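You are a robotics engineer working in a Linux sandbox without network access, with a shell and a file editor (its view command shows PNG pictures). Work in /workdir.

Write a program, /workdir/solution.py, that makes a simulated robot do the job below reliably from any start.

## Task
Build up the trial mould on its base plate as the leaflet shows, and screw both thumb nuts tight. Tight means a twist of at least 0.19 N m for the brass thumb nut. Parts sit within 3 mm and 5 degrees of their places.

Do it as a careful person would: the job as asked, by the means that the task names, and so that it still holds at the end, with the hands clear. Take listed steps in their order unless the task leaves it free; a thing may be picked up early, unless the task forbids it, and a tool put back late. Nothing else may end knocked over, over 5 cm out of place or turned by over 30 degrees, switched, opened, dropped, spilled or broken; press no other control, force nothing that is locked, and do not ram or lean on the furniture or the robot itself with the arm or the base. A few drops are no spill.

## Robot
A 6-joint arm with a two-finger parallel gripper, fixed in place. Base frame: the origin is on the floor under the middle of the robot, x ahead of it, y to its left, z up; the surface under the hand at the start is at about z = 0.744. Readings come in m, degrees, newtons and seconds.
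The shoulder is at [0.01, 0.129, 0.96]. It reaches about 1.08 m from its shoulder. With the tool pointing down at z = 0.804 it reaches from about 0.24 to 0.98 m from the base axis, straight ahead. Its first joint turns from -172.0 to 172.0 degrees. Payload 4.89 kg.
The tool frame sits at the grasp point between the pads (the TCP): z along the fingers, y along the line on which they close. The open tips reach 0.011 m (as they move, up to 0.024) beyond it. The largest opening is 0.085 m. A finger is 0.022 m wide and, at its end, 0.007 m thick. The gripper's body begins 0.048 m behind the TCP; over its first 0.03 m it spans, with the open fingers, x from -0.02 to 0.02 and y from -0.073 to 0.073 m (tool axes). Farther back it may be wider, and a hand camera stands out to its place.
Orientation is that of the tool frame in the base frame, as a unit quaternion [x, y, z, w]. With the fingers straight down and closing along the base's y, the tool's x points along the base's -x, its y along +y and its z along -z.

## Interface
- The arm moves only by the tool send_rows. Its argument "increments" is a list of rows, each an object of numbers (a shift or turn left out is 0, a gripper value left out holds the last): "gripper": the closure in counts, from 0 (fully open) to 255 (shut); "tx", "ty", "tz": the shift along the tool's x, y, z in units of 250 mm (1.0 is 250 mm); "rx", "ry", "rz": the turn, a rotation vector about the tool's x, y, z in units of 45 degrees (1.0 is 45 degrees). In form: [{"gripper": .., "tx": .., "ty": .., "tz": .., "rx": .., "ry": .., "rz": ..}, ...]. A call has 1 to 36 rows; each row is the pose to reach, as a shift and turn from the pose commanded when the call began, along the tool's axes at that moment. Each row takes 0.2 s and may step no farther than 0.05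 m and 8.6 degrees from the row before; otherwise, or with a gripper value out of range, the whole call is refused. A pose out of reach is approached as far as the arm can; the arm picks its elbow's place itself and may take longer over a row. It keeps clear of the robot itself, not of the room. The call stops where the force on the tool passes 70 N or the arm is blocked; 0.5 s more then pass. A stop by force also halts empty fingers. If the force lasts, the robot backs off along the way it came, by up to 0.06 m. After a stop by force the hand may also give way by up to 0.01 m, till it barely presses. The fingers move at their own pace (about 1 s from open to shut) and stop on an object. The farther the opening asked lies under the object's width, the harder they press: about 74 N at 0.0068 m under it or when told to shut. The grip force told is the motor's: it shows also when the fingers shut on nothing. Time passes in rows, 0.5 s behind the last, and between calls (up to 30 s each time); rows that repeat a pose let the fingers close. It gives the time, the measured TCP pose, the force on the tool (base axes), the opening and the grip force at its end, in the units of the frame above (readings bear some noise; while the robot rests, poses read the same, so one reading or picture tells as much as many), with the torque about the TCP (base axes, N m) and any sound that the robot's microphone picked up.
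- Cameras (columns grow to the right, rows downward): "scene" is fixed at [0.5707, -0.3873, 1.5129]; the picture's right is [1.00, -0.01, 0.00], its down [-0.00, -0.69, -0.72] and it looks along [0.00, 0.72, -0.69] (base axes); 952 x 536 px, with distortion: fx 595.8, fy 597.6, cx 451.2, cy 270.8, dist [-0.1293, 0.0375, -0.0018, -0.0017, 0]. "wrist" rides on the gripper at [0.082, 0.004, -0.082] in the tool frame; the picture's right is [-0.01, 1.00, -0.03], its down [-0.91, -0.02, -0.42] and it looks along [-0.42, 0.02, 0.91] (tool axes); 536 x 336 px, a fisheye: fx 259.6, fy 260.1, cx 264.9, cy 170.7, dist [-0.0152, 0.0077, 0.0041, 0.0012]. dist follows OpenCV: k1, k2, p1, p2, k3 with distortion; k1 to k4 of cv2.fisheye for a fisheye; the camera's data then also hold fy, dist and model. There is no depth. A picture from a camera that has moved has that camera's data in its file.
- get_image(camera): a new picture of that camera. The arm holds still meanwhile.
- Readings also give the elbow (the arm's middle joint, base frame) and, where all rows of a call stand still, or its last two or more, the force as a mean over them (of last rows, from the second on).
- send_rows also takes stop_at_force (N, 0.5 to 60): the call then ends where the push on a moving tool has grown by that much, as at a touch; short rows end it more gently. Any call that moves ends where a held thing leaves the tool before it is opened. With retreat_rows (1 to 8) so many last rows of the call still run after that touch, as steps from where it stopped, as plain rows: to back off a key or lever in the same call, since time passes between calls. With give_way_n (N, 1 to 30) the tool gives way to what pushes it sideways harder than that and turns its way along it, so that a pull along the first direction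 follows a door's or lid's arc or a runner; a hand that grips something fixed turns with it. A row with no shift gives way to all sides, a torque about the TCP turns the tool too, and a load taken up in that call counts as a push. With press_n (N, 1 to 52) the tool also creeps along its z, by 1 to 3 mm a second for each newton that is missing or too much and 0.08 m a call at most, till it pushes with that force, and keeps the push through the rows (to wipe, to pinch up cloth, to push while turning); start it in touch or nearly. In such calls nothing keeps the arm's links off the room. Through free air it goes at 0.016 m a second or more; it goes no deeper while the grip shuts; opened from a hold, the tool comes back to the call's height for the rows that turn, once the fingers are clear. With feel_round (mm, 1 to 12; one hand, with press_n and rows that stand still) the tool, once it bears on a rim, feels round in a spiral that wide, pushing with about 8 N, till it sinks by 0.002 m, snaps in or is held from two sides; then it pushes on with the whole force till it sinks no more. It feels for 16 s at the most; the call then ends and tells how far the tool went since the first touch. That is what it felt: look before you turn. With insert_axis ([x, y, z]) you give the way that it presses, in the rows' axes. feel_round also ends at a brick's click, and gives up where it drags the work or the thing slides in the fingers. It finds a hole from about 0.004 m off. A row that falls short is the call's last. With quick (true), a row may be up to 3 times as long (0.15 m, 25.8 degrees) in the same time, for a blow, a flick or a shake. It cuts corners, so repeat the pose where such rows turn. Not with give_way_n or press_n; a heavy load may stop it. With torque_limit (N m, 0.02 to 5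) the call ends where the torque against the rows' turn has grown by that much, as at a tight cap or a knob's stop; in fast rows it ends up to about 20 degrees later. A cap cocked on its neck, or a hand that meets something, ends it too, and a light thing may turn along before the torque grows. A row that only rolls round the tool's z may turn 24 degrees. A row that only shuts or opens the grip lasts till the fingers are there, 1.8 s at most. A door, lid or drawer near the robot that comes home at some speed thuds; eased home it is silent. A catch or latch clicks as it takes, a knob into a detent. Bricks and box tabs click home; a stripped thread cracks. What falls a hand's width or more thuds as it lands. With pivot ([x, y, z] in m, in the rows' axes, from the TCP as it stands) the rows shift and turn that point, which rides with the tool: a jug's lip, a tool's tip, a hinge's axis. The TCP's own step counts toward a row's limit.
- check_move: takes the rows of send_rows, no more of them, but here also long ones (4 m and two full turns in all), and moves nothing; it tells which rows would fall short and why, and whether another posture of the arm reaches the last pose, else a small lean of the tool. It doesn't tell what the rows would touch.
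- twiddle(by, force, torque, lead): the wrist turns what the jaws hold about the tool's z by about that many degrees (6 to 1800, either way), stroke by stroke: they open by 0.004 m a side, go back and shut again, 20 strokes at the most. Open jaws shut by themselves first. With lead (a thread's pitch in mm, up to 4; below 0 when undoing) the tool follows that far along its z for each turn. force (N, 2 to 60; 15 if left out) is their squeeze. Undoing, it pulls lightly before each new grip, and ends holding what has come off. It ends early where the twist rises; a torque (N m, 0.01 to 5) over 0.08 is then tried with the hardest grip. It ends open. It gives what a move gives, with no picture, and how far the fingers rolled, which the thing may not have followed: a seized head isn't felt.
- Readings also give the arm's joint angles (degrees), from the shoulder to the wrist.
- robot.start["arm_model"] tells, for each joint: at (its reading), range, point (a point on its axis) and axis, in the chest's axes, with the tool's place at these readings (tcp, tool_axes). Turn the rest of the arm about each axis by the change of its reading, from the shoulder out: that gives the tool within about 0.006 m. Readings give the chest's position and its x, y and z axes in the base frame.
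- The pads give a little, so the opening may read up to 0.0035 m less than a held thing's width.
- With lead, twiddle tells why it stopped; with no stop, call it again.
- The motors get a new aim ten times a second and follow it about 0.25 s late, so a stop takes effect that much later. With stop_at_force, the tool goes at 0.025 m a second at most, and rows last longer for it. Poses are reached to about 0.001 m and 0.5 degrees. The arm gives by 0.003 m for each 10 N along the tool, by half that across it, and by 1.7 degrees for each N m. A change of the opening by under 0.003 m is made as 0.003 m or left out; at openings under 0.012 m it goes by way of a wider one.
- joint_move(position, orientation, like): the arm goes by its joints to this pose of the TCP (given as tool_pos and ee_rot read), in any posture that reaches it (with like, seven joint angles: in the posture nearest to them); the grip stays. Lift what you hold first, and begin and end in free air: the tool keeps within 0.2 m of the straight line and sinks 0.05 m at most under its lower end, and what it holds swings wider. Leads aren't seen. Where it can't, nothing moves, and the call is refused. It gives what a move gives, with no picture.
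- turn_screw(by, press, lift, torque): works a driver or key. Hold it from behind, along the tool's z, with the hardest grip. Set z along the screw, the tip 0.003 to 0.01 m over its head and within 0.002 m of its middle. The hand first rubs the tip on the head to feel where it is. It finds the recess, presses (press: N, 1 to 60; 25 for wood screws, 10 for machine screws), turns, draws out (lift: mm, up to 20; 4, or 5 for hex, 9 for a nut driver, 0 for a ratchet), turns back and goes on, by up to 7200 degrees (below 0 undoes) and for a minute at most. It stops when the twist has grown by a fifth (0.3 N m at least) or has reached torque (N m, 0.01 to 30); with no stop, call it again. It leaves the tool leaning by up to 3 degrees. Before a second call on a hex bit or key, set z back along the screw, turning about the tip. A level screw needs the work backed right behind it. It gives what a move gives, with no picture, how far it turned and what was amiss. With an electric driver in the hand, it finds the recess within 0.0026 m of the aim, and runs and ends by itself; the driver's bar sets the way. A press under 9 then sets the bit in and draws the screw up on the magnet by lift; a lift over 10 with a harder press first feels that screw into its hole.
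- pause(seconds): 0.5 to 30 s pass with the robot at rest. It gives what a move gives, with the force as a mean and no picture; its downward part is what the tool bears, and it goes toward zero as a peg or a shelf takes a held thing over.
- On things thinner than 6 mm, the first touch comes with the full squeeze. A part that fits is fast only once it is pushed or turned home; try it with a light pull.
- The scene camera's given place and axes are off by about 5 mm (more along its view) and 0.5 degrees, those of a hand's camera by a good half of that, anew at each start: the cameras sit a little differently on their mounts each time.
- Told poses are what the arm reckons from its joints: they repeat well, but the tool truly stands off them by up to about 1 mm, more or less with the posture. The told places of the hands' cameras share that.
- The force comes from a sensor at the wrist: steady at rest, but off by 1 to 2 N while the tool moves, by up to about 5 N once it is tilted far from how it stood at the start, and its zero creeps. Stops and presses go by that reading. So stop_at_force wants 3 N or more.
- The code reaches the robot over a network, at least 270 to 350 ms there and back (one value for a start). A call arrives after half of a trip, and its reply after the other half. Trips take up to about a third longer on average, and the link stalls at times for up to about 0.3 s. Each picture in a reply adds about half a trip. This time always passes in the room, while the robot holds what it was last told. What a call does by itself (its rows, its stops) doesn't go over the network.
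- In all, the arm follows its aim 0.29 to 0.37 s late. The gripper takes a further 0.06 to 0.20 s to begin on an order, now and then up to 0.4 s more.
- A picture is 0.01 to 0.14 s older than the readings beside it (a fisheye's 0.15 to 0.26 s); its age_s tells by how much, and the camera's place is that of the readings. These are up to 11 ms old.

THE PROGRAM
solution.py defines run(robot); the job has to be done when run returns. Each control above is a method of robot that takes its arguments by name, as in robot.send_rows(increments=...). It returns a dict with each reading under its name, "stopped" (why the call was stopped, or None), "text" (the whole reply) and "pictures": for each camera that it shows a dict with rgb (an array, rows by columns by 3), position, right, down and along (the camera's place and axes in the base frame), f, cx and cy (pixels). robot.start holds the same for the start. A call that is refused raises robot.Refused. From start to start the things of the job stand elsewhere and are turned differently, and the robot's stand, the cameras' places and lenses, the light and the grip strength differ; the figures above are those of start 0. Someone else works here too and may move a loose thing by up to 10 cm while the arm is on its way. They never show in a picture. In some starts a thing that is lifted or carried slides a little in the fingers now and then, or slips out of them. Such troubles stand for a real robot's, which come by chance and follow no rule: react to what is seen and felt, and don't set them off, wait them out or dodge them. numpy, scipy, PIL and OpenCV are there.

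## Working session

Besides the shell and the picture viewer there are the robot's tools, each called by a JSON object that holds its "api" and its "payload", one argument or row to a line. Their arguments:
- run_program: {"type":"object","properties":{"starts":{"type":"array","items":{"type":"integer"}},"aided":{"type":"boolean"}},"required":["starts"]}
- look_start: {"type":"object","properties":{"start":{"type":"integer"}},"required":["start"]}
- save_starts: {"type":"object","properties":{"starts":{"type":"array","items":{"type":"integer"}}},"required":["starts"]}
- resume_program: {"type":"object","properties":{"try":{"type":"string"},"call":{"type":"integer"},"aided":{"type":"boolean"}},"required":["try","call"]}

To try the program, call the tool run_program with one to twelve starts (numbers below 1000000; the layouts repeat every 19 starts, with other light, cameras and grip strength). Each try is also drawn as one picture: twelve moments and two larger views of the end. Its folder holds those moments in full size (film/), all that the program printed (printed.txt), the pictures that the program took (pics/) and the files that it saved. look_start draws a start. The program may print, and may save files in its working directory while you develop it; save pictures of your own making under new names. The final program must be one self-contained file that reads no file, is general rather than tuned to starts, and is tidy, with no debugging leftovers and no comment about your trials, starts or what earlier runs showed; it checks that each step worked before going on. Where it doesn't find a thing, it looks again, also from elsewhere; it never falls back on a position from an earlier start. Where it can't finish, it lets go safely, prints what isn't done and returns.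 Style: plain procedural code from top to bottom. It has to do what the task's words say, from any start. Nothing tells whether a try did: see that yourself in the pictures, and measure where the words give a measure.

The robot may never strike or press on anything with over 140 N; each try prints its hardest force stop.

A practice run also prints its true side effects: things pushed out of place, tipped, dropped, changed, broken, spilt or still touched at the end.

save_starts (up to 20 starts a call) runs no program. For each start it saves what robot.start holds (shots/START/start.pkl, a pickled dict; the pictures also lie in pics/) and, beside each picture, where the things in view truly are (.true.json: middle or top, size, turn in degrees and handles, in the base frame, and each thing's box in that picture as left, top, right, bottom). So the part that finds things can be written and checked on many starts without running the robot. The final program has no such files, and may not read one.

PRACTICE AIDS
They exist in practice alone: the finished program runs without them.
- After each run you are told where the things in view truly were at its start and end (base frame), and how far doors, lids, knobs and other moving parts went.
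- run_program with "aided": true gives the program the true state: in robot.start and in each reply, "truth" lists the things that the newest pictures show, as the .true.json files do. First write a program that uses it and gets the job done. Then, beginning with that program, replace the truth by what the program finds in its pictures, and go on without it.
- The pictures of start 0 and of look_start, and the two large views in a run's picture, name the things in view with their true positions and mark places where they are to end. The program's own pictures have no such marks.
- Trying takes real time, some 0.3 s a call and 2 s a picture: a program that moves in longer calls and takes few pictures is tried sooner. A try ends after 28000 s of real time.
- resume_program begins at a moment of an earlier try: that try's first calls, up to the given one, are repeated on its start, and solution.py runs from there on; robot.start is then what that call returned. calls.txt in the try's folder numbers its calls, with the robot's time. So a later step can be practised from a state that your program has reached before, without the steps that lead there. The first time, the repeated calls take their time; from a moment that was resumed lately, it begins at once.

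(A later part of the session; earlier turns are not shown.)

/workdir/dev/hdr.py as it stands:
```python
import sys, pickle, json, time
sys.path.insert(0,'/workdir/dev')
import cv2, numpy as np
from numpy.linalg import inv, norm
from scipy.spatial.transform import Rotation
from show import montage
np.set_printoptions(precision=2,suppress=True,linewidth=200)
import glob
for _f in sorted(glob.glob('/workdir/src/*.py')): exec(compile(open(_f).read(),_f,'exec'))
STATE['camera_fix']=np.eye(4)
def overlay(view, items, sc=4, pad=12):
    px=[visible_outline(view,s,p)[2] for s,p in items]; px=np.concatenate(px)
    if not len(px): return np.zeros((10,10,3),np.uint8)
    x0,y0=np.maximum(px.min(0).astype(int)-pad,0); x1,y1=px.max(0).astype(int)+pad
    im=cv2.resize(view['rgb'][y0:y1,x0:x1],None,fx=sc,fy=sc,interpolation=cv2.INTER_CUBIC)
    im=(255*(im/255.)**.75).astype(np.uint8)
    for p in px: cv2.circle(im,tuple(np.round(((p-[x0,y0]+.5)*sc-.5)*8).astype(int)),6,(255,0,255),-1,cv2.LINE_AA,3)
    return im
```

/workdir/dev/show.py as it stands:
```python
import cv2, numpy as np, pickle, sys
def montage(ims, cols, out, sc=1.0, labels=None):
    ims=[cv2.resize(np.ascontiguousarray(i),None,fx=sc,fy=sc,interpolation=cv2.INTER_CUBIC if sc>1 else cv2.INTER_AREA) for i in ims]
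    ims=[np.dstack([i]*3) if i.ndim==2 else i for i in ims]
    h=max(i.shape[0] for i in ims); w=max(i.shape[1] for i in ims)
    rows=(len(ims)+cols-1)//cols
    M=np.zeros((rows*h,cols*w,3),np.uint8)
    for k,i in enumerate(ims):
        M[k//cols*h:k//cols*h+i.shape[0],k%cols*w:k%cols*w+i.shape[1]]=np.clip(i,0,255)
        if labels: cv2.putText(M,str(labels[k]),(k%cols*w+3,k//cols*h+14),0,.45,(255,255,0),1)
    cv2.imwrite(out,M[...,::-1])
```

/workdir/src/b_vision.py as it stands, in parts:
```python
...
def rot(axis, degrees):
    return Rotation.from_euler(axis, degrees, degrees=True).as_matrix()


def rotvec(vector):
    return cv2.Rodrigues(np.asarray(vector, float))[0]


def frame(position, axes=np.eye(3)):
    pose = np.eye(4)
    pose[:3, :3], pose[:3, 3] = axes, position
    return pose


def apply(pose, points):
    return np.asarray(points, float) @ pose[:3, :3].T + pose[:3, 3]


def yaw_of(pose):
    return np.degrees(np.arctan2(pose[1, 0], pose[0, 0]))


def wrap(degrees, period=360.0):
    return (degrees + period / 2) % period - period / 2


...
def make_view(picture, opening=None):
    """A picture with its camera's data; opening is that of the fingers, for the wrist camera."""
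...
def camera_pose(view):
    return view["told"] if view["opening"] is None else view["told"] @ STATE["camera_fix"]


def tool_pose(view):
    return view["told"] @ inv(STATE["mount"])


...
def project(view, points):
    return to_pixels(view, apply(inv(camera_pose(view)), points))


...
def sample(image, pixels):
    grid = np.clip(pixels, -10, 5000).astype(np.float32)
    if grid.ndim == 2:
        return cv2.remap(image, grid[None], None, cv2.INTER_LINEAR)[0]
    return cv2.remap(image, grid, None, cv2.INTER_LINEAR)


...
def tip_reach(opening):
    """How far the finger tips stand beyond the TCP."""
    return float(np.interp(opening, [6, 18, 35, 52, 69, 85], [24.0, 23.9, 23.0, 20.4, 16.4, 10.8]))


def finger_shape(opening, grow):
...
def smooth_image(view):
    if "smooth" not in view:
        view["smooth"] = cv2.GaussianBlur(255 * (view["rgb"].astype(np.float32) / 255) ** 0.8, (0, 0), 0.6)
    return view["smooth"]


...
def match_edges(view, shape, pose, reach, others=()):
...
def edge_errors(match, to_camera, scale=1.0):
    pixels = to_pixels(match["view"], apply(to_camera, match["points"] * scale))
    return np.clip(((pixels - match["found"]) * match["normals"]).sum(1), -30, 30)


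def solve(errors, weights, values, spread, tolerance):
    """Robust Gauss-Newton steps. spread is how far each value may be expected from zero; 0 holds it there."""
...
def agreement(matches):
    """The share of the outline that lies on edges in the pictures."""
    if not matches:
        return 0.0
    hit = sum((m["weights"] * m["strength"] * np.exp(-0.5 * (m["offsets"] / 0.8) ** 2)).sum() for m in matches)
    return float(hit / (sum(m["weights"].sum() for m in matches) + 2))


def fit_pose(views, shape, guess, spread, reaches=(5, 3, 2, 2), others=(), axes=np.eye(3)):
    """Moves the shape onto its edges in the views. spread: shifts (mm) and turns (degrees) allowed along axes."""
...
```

```bash
cd /workdir && cat > src/a_head.py <<'EOF'
"""Builds up the trial mould on its base plate and tightens both thumb nuts.

Lengths are in mm and angles in degrees. A pose is a 4 x 4 matrix in the robot's base frame. A part's
frame lies in the middle of its underside; the base plate's frame lies in the middle of its top.
"""
import cv2
import numpy as np
from numpy.linalg import inv, norm
from scipy import ndimage
from scipy.spatial.transform import Rotation

# The kit at its nominal size; the size of the kit at hand is measured on its base plate.
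POSTS = [(-52, 0), (52, 0)]
STUDS = [(-80, 16), (80, -16)]
DOWELS = [(-80, -16), (80, 16)]
PIN_SEATS = [(-23, 12), (23, 12), (-23, -12), (23, -12)]
BOLTS = [(-105, -30), (-105, 30), (105, -30), (105, 30)]
RACK_SEATS = [(-86.5, 0), (-52.5, 0), (-18.5, 0), (15.5, 0)]
RACK_SPARES = [(53.3, 0), (87.1, 0)]
BASE_HEIGHT, POST_TOP, STUD_TOP, PIN_TOP, RACK_FLOOR = 15.0, 65.5, 97.0, 90.0, 11.0

# boxes: x, y, half x, half y, low, high; cones: x, y, lower radius, upper radius, low, high; holes: x, y, z, radius
SHAPES = {
    "base": {"boxes": [(0, 0, 114.2, 41.3, -BASE_HEIGHT, 0)],
             "cones": [(x, y, 3.85, 3.85, 0, POST_TOP) for x, y in POSTS]
             + [(x, y, 3.85, 3.85, 0, STUD_TOP) for x, y in STUDS]
             + [(x, y, 3.8, 2.7, 0, 12) for x, y in DOWELS]
             + [(x, y, 4.6, 4.6, 0, 3.5) for x, y in BOLTS]},
    "rack": {"boxes": [(0, 0, 114.8, 22, 0, 19.3)],
             "holes": [(x, y, 19.3, 6.9) for x, y in RACK_SEATS] + [(x, y, 19.3, 5.2) for x, y in RACK_SPARES]},
    "stop collar": {"cones": [(0, 0, 9.75, 9.75, 0, 10)], "holes": [(0, 0, 10, 4.05)]},
    "ejector plate": {"boxes": [(0, 0, 63, 25, 0, 12)],
                      "holes": [(x, y, 12, 4.2) for x, y in POSTS] + [(x, y, 12, 6.9) for x, y in PIN_SEATS]},
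    "ejector pin": {"cones": [(0, 0, 6.5, 6.5, 0, 4.5), (0, 0, 3.95, 3.95, 4.5, 69), (0, 0, 3.95, 2.9, 69, 73)]},
    "retainer plate": {"boxes": [(0, 0, 63, 25, 0, 10)], "holes": [(x, y, 10, 4.2) for x, y in POSTS + PIN_SEATS]},
    "return spring": {"cones": [(0, 0, 8.8, 8.8, 0, 26)], "holes": [(0, 0, 26, 4.45)]},
    "riser block": {"boxes": [(0, 0, 11.9, 28.9, 0, 59)], "holes": [(0, -16, 59, 4.3), (0, 16, 59, 4.3)]},
    "core plate": {"boxes": [(0, 0, 92, 29, 0, 20)],
                   "holes": [(x, y, 20, 4.3) for x, y in POSTS] + [(x, y, 20, 4.0) for x, y in STUDS]
                   + [(x, y, 20, 4.85) for x, y in DOWELS]},
    "core insert": {"boxes": [(0, 0, 16.9, 22, 0, 20.7)], "holes": [(0, -12, 20.7, 4.4), (0, 12, 20.7, 4.4)]},
    "thumb nut": {"cones": [(0, 0, 12.4, 12.4, 7, 15.5)], "holes": [(0, 0, 15.5, 4.05)]},
    "leader pin": {"cones": [(0, 0, 4.6, 4.9, 0, 12), (0, 0, 7.45, 7.45, 12, 15), (0, 0, 5.95, 5.95, 15, 40.5),
                             (0, 0, 5.95, 4.1, 40.5, 47.8)]},
}
COLOURS = {"base": "grey", "rack": "white", "stop collar": "warm", "ejector plate": "dark", "retainer plate": "red",
           "return spring": "blue", "riser block": "grey", "core plate": "white", "core insert": "warm",
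           "thumb nut": "warm", "leader pin": "black"}

FISHEYE_HALF_ANGLE = 0.99  # radians
EDGE_CONTRAST = 7.0

STATE = {}


EOF
cat > src/c_find.py <<'EOF'
# ---------------------------------------------------------------- finding things

def shape_of(kind, scale=None):
    scale = scale or STATE["scale"]
    return {name: scale * np.array(items, float) for name, items in SHAPES[kind].items()}


def height_of(kind):
    shape = shape_of(kind)
    return max(item[5] for name in ("boxes", "cones") for item in shape.get(name, []))


def rises(value, low, high):
    return np.clip((value - low) / (high - low), 0, 1)


def bench_colour(view):
    """The commonest blue or green in the picture, which is that of the bench's top."""
    if "bench" not in view:
        rgb = cv2.blur(view["rgb"], (3, 3))[::3, ::3].reshape(-1, 3).astype(np.float32) + 4
        cool = rgb[(rgb[:, 1:].max(1) > 1.3 * rgb[:, 0]) & (rgb[:, 2] > 1.04 * rgb[:, 0]) & (rgb.max(1) > 60)]
        view["bench"] = np.median(cool if len(cool) > 50 else rgb, axis=0)
    return view["bench"]


def colour_map(view, colour):
    """How well each pixel has that colour, from 0 to 1."""
    if ("colour", colour) not in view:
        rgb, bench = cv2.GaussianBlur(view["rgb"].astype(np.float32), (0, 0), 0.7) + 4, bench_colour(view)
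        r, g, b = rgb[..., 0], rgb[..., 1], rgb[..., 2]
        light = rgb.sum(2) / bench.sum()
        redder, bluer = np.log(r / g * bench[1] / bench[0]), np.log(b / g * bench[1] / bench[2])
        pale = rises(rgb.min(2) / rgb.max(2), 0.5, 0.65) * rises(redder, 0.1, 0.25)
        if colour == "bench":
            match = rises(np.hypot(0.6 * redder, bluer), 0.17, 0.09) * rises(light, 0.3, 0.45) * rises(light, 1.9, 1.6)
        elif colour == "grey":
            match = pale * rises(light, 0.4, 0.6)
        elif colour == "white":
            match = pale * rises(light, 1.0, 1.3)
        elif colour == "dark":
            match = pale * rises(light, 1.5, 1.1)
        elif colour == "black":
            match = rises(rgb.max(2) / bench.max(), 0.65, 0.4)
        elif colour == "red":
            match = rises(r / np.maximum(g, b), 1.4, 1.9)
        elif colour == "warm":
            match = rises(np.minimum(r, 1.3 * g) / b, 1.05, 1.35) * rises(r / g, 0.75, 0.9) * rises(light, 0.4, 0.6)
        else:
            match = rises(bluer, 0.08, 0.2) * rises(b / r, 1.3, 1.6)
        view["colour", colour] = match.astype(np.float32)
    return view["colour", colour]


def plane_grid(centre, half, pitch, z):
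    steps = np.arange(-round(half / pitch), round(half / pitch) + 1) * pitch
    x, y = np.meshgrid(centre[0] + steps, centre[1] + steps)
    return np.dstack([x, y, np.full_like(x, z)])


def clear_of_fingers(view):
    """1 where the picture shows the room, 0 where it shows the fingers or nothing."""
    if "clear" not in view:
        clear = np.zeros(view["rgb"].shape[:2], np.float32)
        clear[2:-2, 2:-2] = 1
        if view["opening"] is not None:
            for x, y, half_x, half_y, low, high in finger_shape(view["opening"], 2.0)["boxes"]:
                corners = [(x + a * half_x, y + b * half_y, z) for a in (-1, 0, 1) for b in (-1, 0, 1)
                           for z in np.linspace(low, high, 12)]
                pixels = project(view, apply(tool_pose(view), corners))
                pixels = pixels[norm(pixels - view["c"], axis=1) < 1.5 * view["f"][0]]
                if len(pixels):
                    cv2.fillConvexPoly(clear, cv2.convexHull(np.round(pixels).astype(np.int32)), 0)
        view["clear"] = clear
    return view["clear"]


def plane_evidence(views, grid, pitch, colour):
    """Edge directions (as doubled angles) and colour on a level plane, as means over the views."""
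    directions, tint, total = np.zeros(grid.shape[:2] + (2,), np.float32), 0.0, 0.0
    for view in views:
        pixels = project(view, grid)
        way = camera_pose(view)[:3, 3] - grid
        sharpness = view["f"][0] * way[..., 2] / (way ** 2).sum(2)
        weight = cv2.erode(sample(clear_of_fingers(view), pixels), np.ones((3, 3)))
        weight = (weight * np.minimum(sharpness, 1.2) ** 2).astype(np.float32)
        flat = cv2.GaussianBlur(sample(smooth_image(view), pixels), (0, 0), 0.6)
        dx, dy = (cv2.Sobel(flat, cv2.CV_32F, *order, scale=0.125) for order in ((1, 0), (0, 1)))
        xx, yy, xy = (dx * dx).sum(2), (dy * dy).sum(2), (dx * dy).sum(2)
        level = 0.7 * (xx + yy) + 0.3 * cv2.dilate(xx + yy, np.ones((3, 3))) + (2.5 * pitch) ** 2
        directions += np.dstack([xx - yy, 2 * xy]) * (weight / level)[..., None]
        tint = tint + weight * sample(colour_map(view, colour), pixels)
        total = total + weight
    total = np.maximum(total, 0.05)
    return directions / total[..., None], tint / total


def top_template(shape, yaw, pitch):
    """The edge directions of a shape's top face, as a picture that weighs outline and holes alike."""
    if "boxes" in shape:
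        half_x, half_y = shape["boxes"][0][2:4]
        u, v = np.arange(-half_x + 1, half_x), np.arange(-half_y + 1, half_y)
        rim = np.concatenate([u + 1j * half_y, u - 1j * half_y, half_x + 1j * v, -half_x + 1j * v])
        groups = [(rim, np.where(np.arange(len(rim)) < 2 * len(u), 1j, 1))]
    else:
        ring = np.exp(2j * np.pi * np.arange(64) / 64)
        groups = [(shape["cones"][0][3] * ring, ring)]
    ring = np.exp(2j * np.pi * np.arange(24) / 24)
    spots = shape["holes"] if "holes" in shape else shape["cones"][-len(BOLTS):]
    groups.append((np.concatenate([s[0] + 1j * s[1] + s[3] * ring for s in spots]), np.tile(ring, len(spots))))
    turn = np.exp(1j * np.radians(yaw))
    half = int(np.abs(groups[0][0]).max() / pitch) + 3
    template = np.zeros((2 * half + 1, 2 * half + 1), complex)
    for points, normals in groups:
        cells = points * turn / pitch + half * (1 + 1j)
        np.add.at(template, (np.rint(cells.imag).astype(int), np.rint(cells.real).astype(int)),
                  (normals * turn) ** 2 * 0.5 / len(points))
    return np.dstack([template.real, template.imag]).astype(np.float32)


def ring_mean(image, inner, outer, pitch):
    radius = norm(plane_grid((0, 0), outer + pitch, pitch, 0), axis=2)
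    kernel = ((radius >= inner) & (radius <= outer)).astype(np.float32)
    return cv2.filter2D(image.astype(np.float32), -1, kernel / kernel.sum())


def peaks(score, count, apart):
    tops = np.argwhere((score == ndimage.maximum_filter(score, apart)) & (score > 0.08))
    return [tuple(top) for top in sorted(tops, key=lambda top: -score[tuple(top)])[:count]]


def flat_top_guesses(views, kind, centre, half, floor, count, scale=None):
    """(score, pose) for the likeliest places of a part with a flat top, by matching its top face."""
    shape = shape_of(kind, scale)
    body = (shape["boxes"] if "boxes" in shape else shape["cones"])[0]
    pitch = 2.5 if body[2] > 75 else 1.6
    grid = plane_grid(centre, half + max(body[2:4]), pitch, floor + body[5])
    directions, tint = plane_evidence(views, grid, pitch, COLOURS[kind])
    if "boxes" in shape:
        yaws = np.linspace(0, 180, int(np.clip(2.4 * max(body[2:4]) / pitch, 30, 90)), endpoint=False)
        tint = ring_mean(tint, 0, 0.8 * min(body[2:4]), pitch)
    else:
        yaws, tint = [0], ring_mean(tint, 0.55 * body[3], 0.9 * body[3], pitch)
    best, best_yaw = np.zeros(grid.shape[:2]), np.zeros(grid.shape[:2])
    for yaw in yaws:
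        template = top_template(shape, yaw, pitch)
        score = np.pad(cv2.matchTemplate(directions, template, cv2.TM_CCORR), len(template) // 2)
        best_yaw[score > best] = yaw
        best = np.maximum(best, score)
    best *= rises(tint, 0.1, 0.6)
    return [(best[top], frame([*grid[top][:2], floor], rot("z", best_yaw[top]))) for top in peaks(best, count, 9)]


def leader_pin_guesses(views, centre, half, floor, count):
    """(score, pose) for the likeliest places of a slim, black, upright pin."""
    pitch, layers = 1.6, []
    for z in STATE["scale"] * np.array([6, 15, 25, 35]):
        grid = plane_grid(centre, half, pitch, floor + z)
        black = plane_evidence(views, grid, pitch, "black")[1]
        layers.append(ring_mean(black, 0, 3.5, pitch) - ring_mean(black, 12, 17, pitch))
    score = (np.mean(layers, 0) + np.min(layers, 0)) / 2
    return [(score[top], frame([*grid[top][:2], floor])) for top in peaks(score, count, 13)]


def standing_spread(kind, height=0.0):
    return [4, 4, height, 0, 0, 3 if "boxes" in SHAPES[kind] else 0]


def find_standing(views, kind, centre, half, count=1):
    """(score, pose) for things of that kind that stand on the bench, the likeliest first."""
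    if kind == "leader pin":
        guesses = leader_pin_guesses(views, centre, half, STATE["bench"], count + 4)
    else:
        guesses = flat_top_guesses(views, kind, centre, half, STATE["bench"], count + 4)
    found = []
    for score, guess in guesses:
        near = sorted(views, key=lambda view: norm(view["told"][:3, 3] - guess[:3, 3]) / view["f"][0])[:4]
        pose, agreed = fit_pose(near, shape_of(kind), guess, standing_spread(kind), (3, 2, 2))
        found.append((float(np.sqrt(score * agreed)), pose))
    return sorted(found, key=lambda item: -item[0])


def fit_base_roughly(view, bench):
    """(score, pose, scale) of the likeliest base plate in one picture, on a bench of about that height."""
    best = (0.0, None, 1.0)
    for scale in np.arange(0.86, 1.16, 0.025):
        for score, pose in flat_top_guesses([view], "base", WORK_MIDDLE, WORK_HALF, bench + scale * BASE_HEIGHT, 1, scale):
            if score > best[0]:
                best = (score, pose, scale)
    return best


EOF
sed -i 's/^FISHEYE_HALF_ANGLE = 0.99.*/BENCH_ABOUT = 744.0\nWORK_MIDDLE, WORK_HALF = (500.0, 100.0), 650.0  # a square round what the arm can reach\n&/' src/a_head.py
python3 - <<'EOF'
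s=open('/workdir/dev/hdr.py').read()
s=s.replace("STATE={'camera_fix':np.eye(4)}; FISHEYE_HALF_ANGLE=1.0; EDGE_CONTRAST=7.0\nexec(open('/workdir/src/b_vision.py').read())","import glob\nfor _f in sorted(glob.glob('/workdir/src/*.py')): exec(compile(open(_f).read(),_f,'exec'))\nSTATE['camera_fix']=np.eye(4)")
open('/workdir/dev/hdr.py','w').write(s)
EOF
cat > dev/t1.py <<'EOF'
from hdr import *
allp=[]
for i in range(19):
    st=pickle.load(open(f'shots/{i}/start.pkl','rb')); T=json.load(open(f'shots/{i}/pics/000_scene.true.json'))['things']
    v=make_view(st['pictures']['scene']); t=time.time()
    sc,p,s=fit_base_roughly(v,744)
    ts=[x['size'][0] for x in T if 'silver' in x['name']][0]/.184
    P=apply(inv(p),np.array([x['centre'] for x in T])*1000)
    rb=apply(inv(p),[60,0,0]); sg=-np.sign(rb[1]); P*=sg; rb*=sg
    W=np.array([x['centre'] for x in T])*1000-[60,0,0]; r=np.hypot(W[:,0],W[:,1])
    print(i,'%.2f'%sc,p[:2,3],'%.0f'%yaw_of(p),'%.3f %.3f'%(s,ts),'robot',rb[:2].round(),'range',P.min(0)[:2].round(),P.max(0)[:2].round(),'reach',r.min().round(),r.max().round(),'%.1fs'%(time.time()-t))
EOF
python3 dev/t1.py
```

```text
0 0.61 [555. 405.] 134 1.060 1.033 robot [ -53. -637.] range [-292. -170.] [455. 164.] reach 489.0 879.0 26.1s
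1 0.75 [590.  482.5] 134 0.985 1.005 robot [ -21. -716.] range [-328. -201.] [408. 155.] reach 557.0 874.0 24.7s
2 0.58 [552.5 467.5] 132 1.010 0.984 robot [  18. -679.] range [-376. -188.] [284. 132.] reach 513.0 834.0 24.8s
3 0.77 [605.  552.5] 134 1.085 1.082 robot [  19. -776.] range [-316. -220.] [428. 168.] reach 571.0 951.0 24.7s
4 0.67 [602.5 535. ] 136 1.010 1.011 robot [ -19. -762.] range [-274. -152.] [321. 245.] reach 636.0 1062.0 24.4s
5 0.62 [490.  497.5] 134 1.060 1.082 robot [  59. -655.] range [-362. -165.] [491. 186.] reach 491.0 861.0 25.1s
6 0.69 [535. 425.] 136 1.010 0.989 robot [ -46. -636.] range [-329. -174.] [456. 118.] reach 465.0 836.0 26.2s
7 0.81 [567.5 572.5] 140 0.935 0.929 robot [ -21. -765.] range [-277. -184.] [447. 153.] reach 596.0 974.0 26.4s
8 0.65 [562.5 610. ] 138 0.910 0.924 robot [  35. -790.] range [-220. -191.] [507. 145.] reach 622.0 989.0 25.8s
9 0.84 [525. 535.] 134 1.010 1.016 robot [  62. -706.] range [-278. -178.] [481. 201.] reach 538.0 971.0 26.3s
10 0.80 [567.5 557.5] 134 1.060 1.060 robot [  48. -752.] range [-268. -206.] [418. 157.] reach 572.0 982.0 26.1s
11 0.76 [537.5 645. ] 142 1.060 1.076 robot [  21. -802.] range [-252. -207.] [462. 134.] reach 596.0 949.0 25.1s
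12 0.76 [607.5 580. ] 132 0.960 0.951 robot [  65. -795.] range [-342. -194.] [407. 168.] reach 636.0 1022.0 24.4s
13 0.76 [622.5 455. ] 134 0.935 0.940 robot [ -63. -721.] range [-243. -133.] [438. 166.] reach 607.0 937.0 24.1s
14 0.39 [710.  737.5] 144 0.860 1.043 robot [ -92. -979.] range [-331. -471.] [ 221. -101.] reach 576.0 924.0 23.2s
15 0.75 [492.5 582.5] 140 0.935 0.946 robot [  43. -724.] range [-243. -185.] [425. 215.] reach 572.0 1014.0 23.8s
16 0.77 [505. 485.] 132 1.010 1.005 robot [  63. -655.] range [-313. -202.] [386. 144.] reach 488.0 853.0 24.0s
17 0.74 [630. 555.] 134 0.960 0.967 robot [   3. -796.] range [-259. -193.] [440. 200.] reach 619.0 1038.0 23.6s
18 0.73 [472.5 590. ] 140 0.985 0.989 robot [  63. -717.] range [-285. -199.] [384. 117.] reach 555.0 875.0 22.9s
```

```bash
cd /workdir
python3 -c "
import json,numpy as np,pickle
for i in range(19):
    T=json.load(open(f'shots/{i}/pics/000_scene.true.json'))['things']
    print(i,[(x['name'].split()[-2]+x['name'].split()[-1][:3],round(1000*np.hypot(x['centre'][0]-.06,x['centre'][1]))) for x in T if np.hypot(x['centre'][0]-.06,x['centre'][1])>.895])
print(pickle.load(open('shots/4/start.pkl','rb'))['arm_model'])
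"
```

```text
0 []
1 []
2 []
3 [('ejectorpla', 918), ('leaderpin', 951)]
4 [('corepla', 916), ('returnspr', 955), ('returnspr', 1062)]
5 []
6 []
7 [('retainerpla', 946), ('stopcol', 974)]
8 [('retainerpla', 928), ('ejectorpin', 913), ('ejectorpin', 934), ('stopcol', 939), ('coreins', 989)]
9 [('ejectorpla', 910), ('stopcol', 971)]
10 [('coreins', 982)]
11 [('retainerpla', 944), ('ejectorpin', 903), ('ejectorpin', 927), ('returnspr', 897), ('leaderpin', 949)]
12 [('retainerpla', 972), ('ejectorpin', 897), ('returnspr', 958), ('coreins', 1022)]
13 [('stopcol', 921), ('returnspr', 937)]
14 [('returnspr', 924)]
15 [('riserblo', 901), ('returnspr', 1014)]
16 []
17 [('retainerpla', 896), ('returnspr', 1038)]
18 []
{'at': [54.9, 2.82, 0.0, 101.06, 103.98, 90.01, 54.88], 'range': [[-170.0, 170.0], [-95.0, 112.0], [0.0, 0.0], [2.0, 164.0], [-66.0, 273.0], [-170.0, 170.0], [-175.0, 175.0]], 'point': [[0.06, 0.0, 0.0], [-0.0529, 0.0794, 0.0], [-0.0529, 0.0794, 0.0], [0.0663, 0.0211, 0.4245], [0.2851, 0.3325, 0.3305], [0.1812, 0.4055, 0.3305], [0.2389, 0.4874, 0.2306]], 'axis': [[0.0, 0.0, 1.0], [-0.8181, 0.5751, 0.0], [0.0, 0.0, 0.0], [-0.8181, 0.5751, 0.0], [0.8181, -0.5751, 0.0], [-0.5751, -0.8181, -0.0017], [0.0012, 0.0013, -1.0]], 'slides': [False, False, False, False, False, False, False], 'tcp': [0.239, 0.4876, 0.0886], 'tool_axes': [[-1.0, -0.0003, -0.0012], [-0.0003, 1.0, 0.0013], [0.0012, 0.0013, -1.0]]}
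```

{"api": "save_starts", "payload": {
  "starts": [19,23,38,42,61,1000,28,47]
}}

```text
shots/19: start.pkl, pics/000_scene.true.json, pics/000_wrist.true.json
shots/23: start.pkl, pics/000_scene.true.json, pics/000_wrist.true.json
shots/38: start.pkl, pics/000_scene.true.json, pics/000_wrist.true.json
shots/42: start.pkl, pics/000_scene.true.json, pics/000_wrist.true.json
shots/61: start.pkl, pics/000_scene.true.json, pics/000_wrist.true.json
shots/1000: start.pkl, pics/000_scene.true.json, pics/000_wrist.true.json
shots/28: start.pkl, pics/000_scene.true.json, pics/000_wrist.true.json
shots/47: start.pkl, pics/000_scene.true.json, pics/000_wrist.true.json
```

```bash
cd /workdir && python3 -c "
import json,numpy as np,pickle,sys,cv2
sys.path.insert(0,'dev'); from show import *
for i in [0,19,38,4,23,42,61]:
    T=json.load(open(f'shots/{i}/pics/000_scene.true.json'))['things']
    print(i,[(x['centre'],x['yaw']) for x in T[:1]+T[7:9]],T[2]['size'])
montage([cv2.imread(f'shots/{i}/pics/000_scene.png')[...,::-1] for i in [19,38,23,42,28,47]],3,'v/a.png',.6)
"
```

```text
0 [([0.362, 0.584, 0.75], -37.0), ([0.751, 0.012, 0.749], 4.0), ([0.677, 0.478, 0.758], 135.0)] [0.19, 0.06, 0.021]
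19 [([0.362, 0.584, 0.75], -37.0), ([0.751, 0.012, 0.749], 4.0), ([0.677, 0.478, 0.758], 135.0)] [0.19, 0.06, 0.021]
38 [([0.362, 0.584, 0.75], -37.0), ([0.751, 0.012, 0.749], 4.0), ([0.677, 0.478, 0.758], 135.0)] [0.19, 0.06, 0.021]
4 [([0.355, 0.563, 0.756], -1.0), ([0.584, 0.463, 0.755], 114.0), ([0.909, 0.437, 0.763], -129.0)] [0.186, 0.059, 0.02]
23 [([0.355, 0.563, 0.756], -1.0), ([0.583, 0.463, 0.755], 114.0), ([0.909, 0.437, 0.763], -129.0)] [0.186, 0.059, 0.02]
42 [([0.355, 0.563, 0.756], -1.0), ([0.584, 0.463, 0.755], 114.0), ([0.909, 0.437, 0.763], -129.0)] [0.186, 0.059, 0.02]
61 [([0.355, 0.563, 0.756], -1.0), ([0.584, 0.463, 0.755], 114.0), ([0.909, 0.437, 0.763], -129.0)] [0.186, 0.059, 0.02]
```

View /workdir/v/a.png

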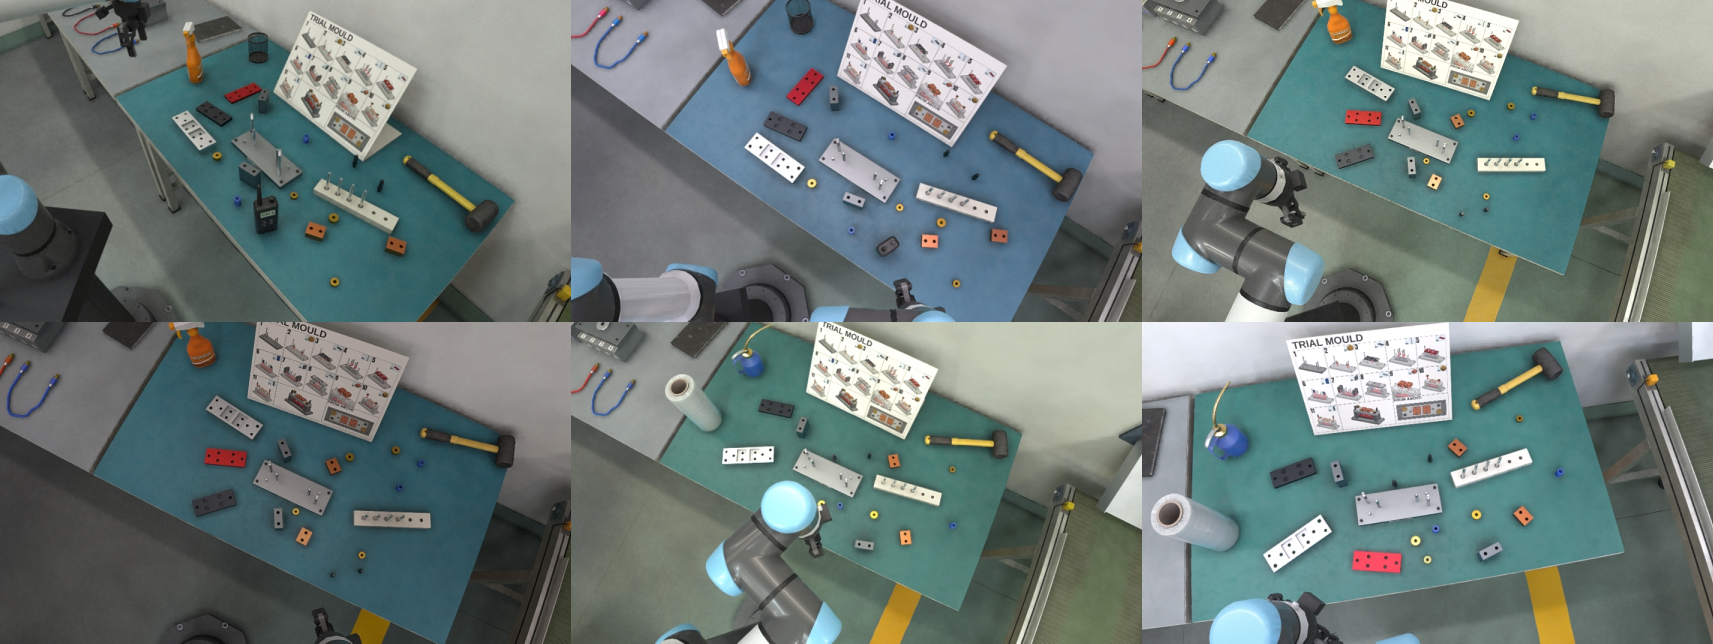

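```bash
cd /workdir && python3 -c "
import sys; sys.path.insert(0,'dev')
from show import *; from cam import *
np.set_printoptions(precision=3,suppress=True)
C={i:Cam(pickle.load(open(f'shots/{i}/start.pkl','rb'))['pictures']['scene']) for i in (9,28,47,0,19,38)}
print('roll top',tri([C[9],C[28],C[47]],[(182,288),((682-571)/.6,(387-322)/.6),((1169-1142)/.6,(513-322)/.6)]))
print('leaflet top',tri([C[9],C[28]],[(330,91),((826-571)/.6,(331-322)/.6)]))
print('spray',tri([C[0],C[19],C[38]],[(297,65),(187/.6,22/.6),((718-571)/.6,33/.6)]))
print('antenna',tri([C[0],C[19]],[(446,305),(260/.6,172/.6)]))
"
```

```text
roll top [0.172 0.921 0.936]
leaflet top [0.722 1.066 0.814]
spray [0.247 0.795 0.98 ]
antenna [0.56  0.141 0.962]
```

```bash
cd /workdir && python3 -c "
import sys; sys.path.insert(0,'dev')
from show import *; from cam import *
np.set_printoptions(precision=3,suppress=True)
C={i:Cam(pickle.load(open(f'shots/{i}/start.pkl','rb'))['pictures']['scene']) for i in (9,3,16,28,47)}
for i,top,foot in [(9,(182,288),(228,327)),(3,(90,407),(158,409)),(16,(1703-952,605-536),(1655-952,663-536))]:
    f=C[i].on(foot,.74); zs=np.arange(.74,1.3,.005); d=[np.linalg.norm((C[i].on(top,z)-f)[:2]) for z in zs]; print(i,f,zs[np.argmin(d)],min(d))
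print([C[i].p for i in (9,28,47)])
for i in [9,28,47]:
    import json
    T=json.load(open(f'shots/{i}/pics/000_scene.true.json'))['things']; print([(x['centre'],x['yaw']) for x in T[:2]])
"
```

```text
9 [0.172 0.893 0.74 ] 0.9850000000000002 1.8166343253728587e-05
3 [0.336 0.981 0.74 ] 0.9800000000000002 0.0014844892444856345
16 [0.966 0.173 0.74 ] 0.9800000000000002 0.002660672343668954
[array([0.188, 0.144, 2.187]), array([0.497, 0.208, 1.834]), array([0.359, 0.29 , 1.835])]
[([0.432, 0.831, 0.743], -34.0), ([0.369, 0.478, 0.742], 121.0)]
[([0.432, 0.831, 0.743], -34.0), ([0.369, 0.478, 0.742], 121.0)]
[([0.432, 0.831, 0.743], -34.0), ([0.369, 0.478, 0.742], 121.0)]
```

```bash
cd /workdir
cat > src/d_motion.py <<'EOF'
# ---------------------------------------------------------------- the arm

def measure_arm(start):
    """Link lengths from the arm's model."""
    model = start["arm_model"]
    points, tcp = 1000 * np.array(model["point"]), 1000 * np.array(model["tcp"])
    side, along = np.array(model["axis"][1]), np.array(model["axis"][6])
    return {"shoulder": points[0] + 1000 * np.array(start["chest position"]),
            "upper": norm(np.cross(points[3] - points[1], side)), "fore": norm(np.cross(points[4] - points[3], side)),
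            "aside": (points[5] - points[0]) @ side, "wrist": norm(np.cross(points[6] - points[5], along)),
            "hand": (tcp - points[5]) @ along}


def arm_posture(pose):
    """Where the arm's joints stand for a tool pose; spare is the reach that is left, roll the last joint's angle."""
    arm = STATE["arm"]
    hand = pose[:3, 3] - arm["hand"] * pose[:3, 2]
    x, y, _ = hand - arm["shoulder"]
    heading = np.arctan2(y, x) - np.arcsin(min(1.0, arm["aside"] / np.hypot(x, y)))
    side = np.array([-np.sin(heading), np.cos(heading), 0])
    out = np.cross(pose[:3, 2], side)
    out /= norm(out)
    middle = hand - arm["wrist"] * out
    wrist = middle - arm["aside"] * side
    span = norm(wrist - arm["shoulder"])
    way = (wrist - arm["shoulder"]) / span
    ahead = min((span ** 2 + arm["upper"] ** 2 - arm["fore"] ** 2) / (2 * span), arm["upper"])
    return {"hand": hand, "middle": middle, "wrist": wrist, "side": side, "out": out, "heading": np.degrees(heading),
            "elbow": arm["shoulder"] + ahead * way + np.sqrt(arm["upper"] ** 2 - ahead ** 2) * np.cross(way, side),
            "spare": arm["upper"] + arm["fore"] - span,
            "roll": np.degrees(np.arctan2(pose[:3, 1] @ out, pose[:3, 1] @ side))}


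def reachable(pose, spare=REACH_SPARE):
    posture = arm_posture(pose)
    return posture["spare"] >= spare and abs(posture["roll"]) <= ROLL_LIMIT


def within_reach(pose):
    """The pose, drawn toward the robot as far as the arm needs it."""
    pose = pose.copy()
    for _ in range(20):
        missing = REACH_SPARE - arm_posture(pose)["spare"]
        if missing < 0.5:
            break
        way = (pose[:3, 3] - STATE["arm"]["shoulder"])[:2]
        pose[:2, 3] -= missing * way / norm(way)
    return pose


def heading_to(position):
    return arm_posture(frame([position[0], position[1], 0], DOWN))["heading"]


def pointing(yaw, pitch=0.0, lean=0.0):
    """Tool axes with the camera looking toward yaw. pitch turns its view downward; lean tips the closing line."""
    return rot("z", yaw) @ rot("x", lean) @ rot("y", pitch) @ DOWN


def angles_of(pose):
    """Yaw (counted on from the arm's heading, so that it never winds past the last joint's end), pitch and lean."""
    yaw, lean, pitch = Rotation.from_matrix(pose[:3, :3] @ DOWN).as_euler("ZXY", degrees=True)
    posture = arm_posture(pose)
    expected = posture["heading"] - posture["roll"]
    return np.array([expected + wrap(yaw - expected), pitch, lean])


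def shifted(pose, shift):
    return frame(pose[:3, 3] + shift, pose[:3, :3])


def at_height(pose, z):
    return shifted(pose, [0, 0, z - pose[2, 3]])


def poses_between(start, end, step=45.0):
    first, last = angles_of(start), angles_of(end)
    turn = abs(last[0] - first[0]) + norm(last[1:] - first[1:])
    count = int(max(1, np.ceil(norm(end[:3, 3] - start[:3, 3]) / step), np.ceil(turn / 8.0)))
    return [frame(start[:3, 3] + t * (end[:3, 3] - start[:3, 3]), pointing(*(first + t * (last - first))))
            for t in np.arange(1, count + 1) / count]


# ---------------------------------------------------------------- moving

def note(reply):
    STATE["reply"] = reply
    STATE["pose"] = frame(1000 * np.array(reply["tool_pos"]), Rotation.from_quat(reply["ee_rot"]).as_matrix())
    STATE["opening"] = 1000 * reply["width"]
    STATE["force"] = np.array(reply["ft_force"])
    return reply


def counts_for(opening):
    return float(np.interp(opening, [0, 8.5, 11.3, 18.2, 25.3, 35.0, 55.2, 75.2, 85], [255, 229, 220, 200, 180, 150, 90, 30, 0]))


def send(poses, opening=None, **options):
    """Goes through the poses, a row for each. True if nothing stopped the arm and no row fell short."""
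    for first in range(0, len(poses), 36):
        batch, rows, before = poses[first:first + 36], [], STATE["aim"]
        for pose in batch:
            step = inv(before) @ pose
            values = [*step[:3, 3] / 250, *Rotation.from_matrix(step[:3, :3]).as_rotvec(degrees=True) / 45]
            rows.append({name: float(value) for name, value in zip(("tx", "ty", "tz", "rx", "ry", "rz"), values)})
            if opening is not None:
                rows[-1]["gripper"] = counts_for(opening)
        reply = note(STATE["robot"].send_rows(increments=rows, **options))
        if reply["stopped"] or "out of reach" in reply["text"]:
            STATE["aim"] = STATE["pose"]
            return False
        STATE["aim"] = STATE["pose"] if "press_n" in options or "give_way_n" in options else batch[-1]
    return True


def move(pose, opening=None, step=45.0, **options):
    return send(poses_between(STATE["aim"], pose, step), opening, **options)


def rest(seconds=0.5):
    return note(STATE["robot"].pause(seconds=seconds))


def set_opening(opening):
    send([STATE["aim"]], opening)


def look():
    """A picture of the wrist camera with the arm at rest."""
    rest()
    view = make_view(STATE["robot"].get_image(camera="wrist")["pictures"]["wrist"], STATE["opening"])
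    STATE["mounts"].append(inv(STATE["pose"]) @ view["told"])
    mounts = np.array(STATE["mounts"])
    STATE["mount"] = frame(mounts[:, :3, 3].mean(0), Rotation.from_matrix(mounts[:, :3, :3]).mean().as_matrix())
    return view


def look_from_scene():
    return make_view(STATE["robot"].get_image(camera="scene")["pictures"]["scene"])


def begin(robot):
    STATE.clear()
    STATE.update(robot=robot, arm=measure_arm(robot.start), camera_fix=np.eye(4), mounts=[], bench=BENCH_ABOUT, scale=1.0)
    note(robot.start)
    STATE["aim"] = STATE["pose"]
    STATE["mount"] = inv(STATE["pose"]) @ make_view(robot.start["pictures"]["wrist"])["told"]


EOF
cat > src/e_survey.py <<'EOF'
# ---------------------------------------------------------------- surveying the bench

def fly_high(position, axes):
    """Puts the camera over a place, on a way that stays above all that may stand on the bench."""
    height = STATE["bench"] + SAFE_HEIGHT
    tcp = np.array([position[0], position[1], 0]) - axes @ STATE["mount"][:3, 3]
    if STATE["aim"][2, 3] < height - 5:
        move(within_reach(at_height(STATE["aim"], height)))
    goal = within_reach(at_height(frame(tcp, axes), height))
    send([within_reach(pose) for pose in poses_between(STATE["aim"], goal, 40.0)], OPEN)


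def facing_robot(base):
    """The base plate is the same after half a turn; take the frame whose y points away from the robot."""
    away = base[:2, 1] @ (base[:2, 3] - STATE["arm"]["shoulder"][:2]) > 0
    return base if away else base @ frame([0, 0, 0], rot("z", 180))


def spot_base():
    """The base plate's rough pose, from the scene camera and, failing that, from the wrist at several places."""
    best = fit_base_roughly([make_view(STATE["robot"].start["pictures"]["scene"])], WORK_MIDDLE, WORK_HALF)
    for bearing in (0, 40, 80, -40, -80):
        if best[0] > 0.55:
            break
        place = STATE["arm"]["shoulder"] + rot("z", bearing) @ [450, 0, 0]
        fly_high(place, pointing(bearing))
        for view in (look(), look_from_scene()):
            best = max(best, fit_base_roughly([view], WORK_MIDDLE, WORK_HALF), key=lambda found: found[0])
    return facing_robot(best[1]) if best[0] > 0.4 else None


def survey_views(base, shift=0.0):
    """Pictures of the bench from a row along its front and a row along its back."""
    views = []
    for y, places, turn, pitch in ((-240, (420, 180, -60, -300), 0, 10), (130, (-300, -60, 180, 420), 160, 25)):
        for x in places:
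            place = apply(base, [x + shift, y + shift / 2, 0])
            fly_high(place, pointing(heading_to(place) + turn, pitch))
            views.append(look())
    return views


def viewing_pose(target, distance, axes):
    """The tool pose at which the camera looks straight at the target."""
    camera = STATE["mount"]
    return frame(target - axes @ (camera[:3, 3] + distance * camera[:3, 2]), axes)


def calibrate(views, reaches):
    """Fits the base plate's pose and size, and the wrist camera's seat on the hand, to the views."""
    base, scale, values = STATE["base"], STATE["scale"], np.zeros(13)
    values[6:9] = STATE["camera_fix"][:3, 3]
    values[9:12] = Rotation.from_matrix(STATE["camera_fix"][:3, :3]).as_rotvec()
    spread = np.array([10, 10, 15, 0.002, 0.002, 0.05, 2, 2, 4, 0.005, 0.005, 0.005, 0.05])

    def unpack(v):
        return frame(base[:3, 3] + v[:3], rotvec(v[3:6]) @ rot("z", yaw_of(base))), frame(v[6:9], rotvec(v[9:12]))

    def errors(v):
        pose, fix = unpack(v)
        return np.concatenate([edge_errors(m, inv(m["view"]["told"] @ fix) @ pose, (scale + v[12]) / STATE["scale"])
                               for m in matches])

    for reach in reaches:
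        matches = [m for m in (match_edges(view, shape_of("base"), STATE["base"], reach) for view in views) if m]
        if not matches:
            return 0.0
        values = solve(errors, np.concatenate([m["weights"] * m["strength"] for m in matches]), values, spread, 0.4 * reach)
        STATE["base"], STATE["camera_fix"] = unpack(values)
        STATE["scale"] = scale + values[12]
    STATE["bench"] = STATE["base"][2, 3] - STATE["scale"] * BASE_HEIGHT
    return agreement(matches)


EOF
python3 - <<'EOF'
p='/workdir/src/c_find.py'; s=open(p).read()
s=s[:s.index('def fit_base_roughly')]+'''def fit_base_roughly(views, centre, half, rises_by=(0,)):
    """(score, pose, scale) of the likeliest base plate, over the sizes and heights that it may have."""
    best = (0.0, None, 1.0)
    for scale in np.arange(0.88, 1.15, 0.04):
        for rise in rises_by:
            top = STATE["bench"] + rise + scale * BASE_HEIGHT
            for score, pose in flat_top_guesses(views, "base", centre, half, top, 1, scale):
                best = max(best, (score, pose, scale), key=lambda found: found[0])
    return best


'''
s=s.replace("pitch = 2.5 if body[2] > 75 else 1.6","pitch = 1.6 if body[2] < 75 else 2.5 if half < WORK_HALF else 3.5")
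open(p,'w').write(s)
p='/workdir/src/a_head.py'; s=open(p).read()
s=s.replace("FISHEYE_HALF_ANGLE = 0.99","""SAFE_HEIGHT = 310.0  # of the TCP over the bench, above all that stands there
REACH_SPARE = 6.0
ROLL_LIMIT = 171.0
OPEN = 85.0
DOWN = np.diag([-1.0, 1.0, -1.0])
FISHEYE_HALF_ANGLE = 0.99""")
open(p,'w').write(s)
EOF
cat > dev/build.sh <<'EOF'
#!/bin/bash
cd /workdir; cat src/*.py "$@" > solution.py; python3 -m py_compile solution.py && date
EOF
chmod +x dev/build.sh
cat > dev/p4.py <<'EOF'
import pickle
def raw(v): return {k: v[k] for k in ('rgb','told','f','c','dist','fisheye','opening')}
def run(robot):
    np.set_printoptions(precision=2, suppress=True, linewidth=200)
    begin(robot)
    base = spot_base()
    views = survey_views(base)
    near = sorted(views, key=lambda v: norm(v['told'][:3,3]-base[:3,3]))[:4]
    sc, b, s = fit_base_roughly(near, base[:2,3], 40, (-15,-7.5,0,7.5,15))
    STATE['base'], STATE['scale'] = facing_robot(b), s
    a1 = calibrate(views, (4,3,2,2,2))
    close = []
    B = STATE['base'][:3,3] + [0,0,25]; h = heading_to(B)
    for turn, pitch, lean in [(160,20,0),(110,0,15),(55,25,0),(0,-20,0),(0,10,20),(-55,0,-20),(-110,20,0),(-160,0,0)]:
        pose = viewing_pose(B, 240, pointing(h+turn, pitch, lean))
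        pose = within_reach(at_height(pose, max(pose[2,3], STATE['bench']+165)))
        move(pose); close.append(look())
    a2 = calibrate(close, (4,3,2,2,2))
    R = pointing(yaw_of(STATE['base']))
    move(frame(B+[0,0,130], R), 30); close.append(look())
    move(frame(B+[0,0,6], R)); close.append(look())
    move(frame(B+[0,0,-12], R), step=.7, stop_at_force=4); rest()
    touch = STATE['pose'][2,3]-tip_reach(STATE['opening'])
    move(frame(B+[0,0,130], R))
    print('%.2f %.2f %.2f'%(sc,a1,a2), STATE['scale'], STATE['bench'], touch-STATE['base'][2,3], STATE['camera_fix'][:3,3])
    pickle.dump(dict(views=[raw(v) for v in views], close=[raw(v) for v in close], touch=touch, state={k:v for k,v in STATE.items() if k not in('robot','reply')}), open('survey.pkl','wb'))
EOF
dev/build.sh dev/p4.py
```

```text
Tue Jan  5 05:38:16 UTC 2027
```

{"api": "run_program", "payload": {
  "starts": [14]
}}

```text
start 14: the program ran to its end; ended at 126 s after 61 calls; force stops 0; side effects: none; picture: runs/006_start14/film.png
truly, at the start (base frame, m): black ejector plate middle [0.347, 0.708, 0.747], turned -130.0 degrees; red retainer plate middle [0.542, 0.693, 0.746], turned -20.0 degrees; silver core plate middle [0.302, 0.574, 0.751], turned -52.0 degrees; ejector pin middle [0.691, 0.518, 0.79], turned 84.0 degrees; ejector pin middle [0.718, 0.494, 0.79], turned 23.0 degrees; ejector pin middle [0.744, 0.47, 0.79], turned -26.0 degrees; ejector pin middle [0.771, 0.446, 0.79], turned -2.0 degrees; brass stop collar middle [0.64, 0.388, 0.746], turned -91.0 degrees; blue return spring middle [0.627, 0.603, 0.754], turned -91.0 degrees; grey riser block middle [0.578, 0.251, 0.772], turned -49.0 degrees; copper core insert middle [0.616,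 0.474, 0.752], turned 117.0 degrees; black leader pin middle [0.694, 0.598, 0.766], turned -116.0 degrees; brass stop collar middle [0.433, 0.442, 0.746], turned -64.0 degrees; blue return spring middle [0.811, 0.539, 0.754], turned -122.0 degrees; grey riser block middle [0.191, 0.586, 0.772], turned 83.0 degrees; copper core insert middle [0.395, 0.477, 0.752], turned -44.0 degrees
truly, at the end (base frame, m): black ejector plate middle [0.347, 0.708, 0.747], turned -130.0 degrees; red retainer plate middle [0.542, 0.693, 0.746], turned -20.0 degrees; silver core plate middle [0.302, 0.574, 0.751], turned -52.0 degrees; ejector pin middle [0.691, 0.518, 0.79], turned 84.0 degrees; ejector pin middle [0.718, 0.494, 0.79], turned 23.0 degrees; ejector pin middle [0.744, 0.47, 0.79], turned -26.0 degrees; ejector pin middle [0.771, 0.446, 0.79], turned -2.0 degrees; brass stop collar middle [0.64, 0.388, 0.746], turned -91.0 degrees; blue return spring middle [0.627, 0.603, 0.754], turned -91.0 degrees; grey riser block middle [0.578, 0.251, 0.772], turned -49.0 degrees; copper core insert middle [0.616, 0.474, 0.752], turned 117.0 degrees; black leader pin middle [0.694, 0.598, 0.766], turned -116.0 degrees; brass stop collar middle [0.433, 0.442, 0.746], turned -64.0 degrees; blue return spring middle [0.811, 0.539, 0.754], turned -122.0 degrees; grey riser block middle [0.191, 0.586, 0.772], turned 83.0 degrees; copper core insert middle [0.395, 0.477, 0.752], turned -44.0 degrees
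0.55 0.76 0.77 1.0719922858782778 740.55599897105 1.2729402701876324 [ 0.69  2.18 -0.39]
```

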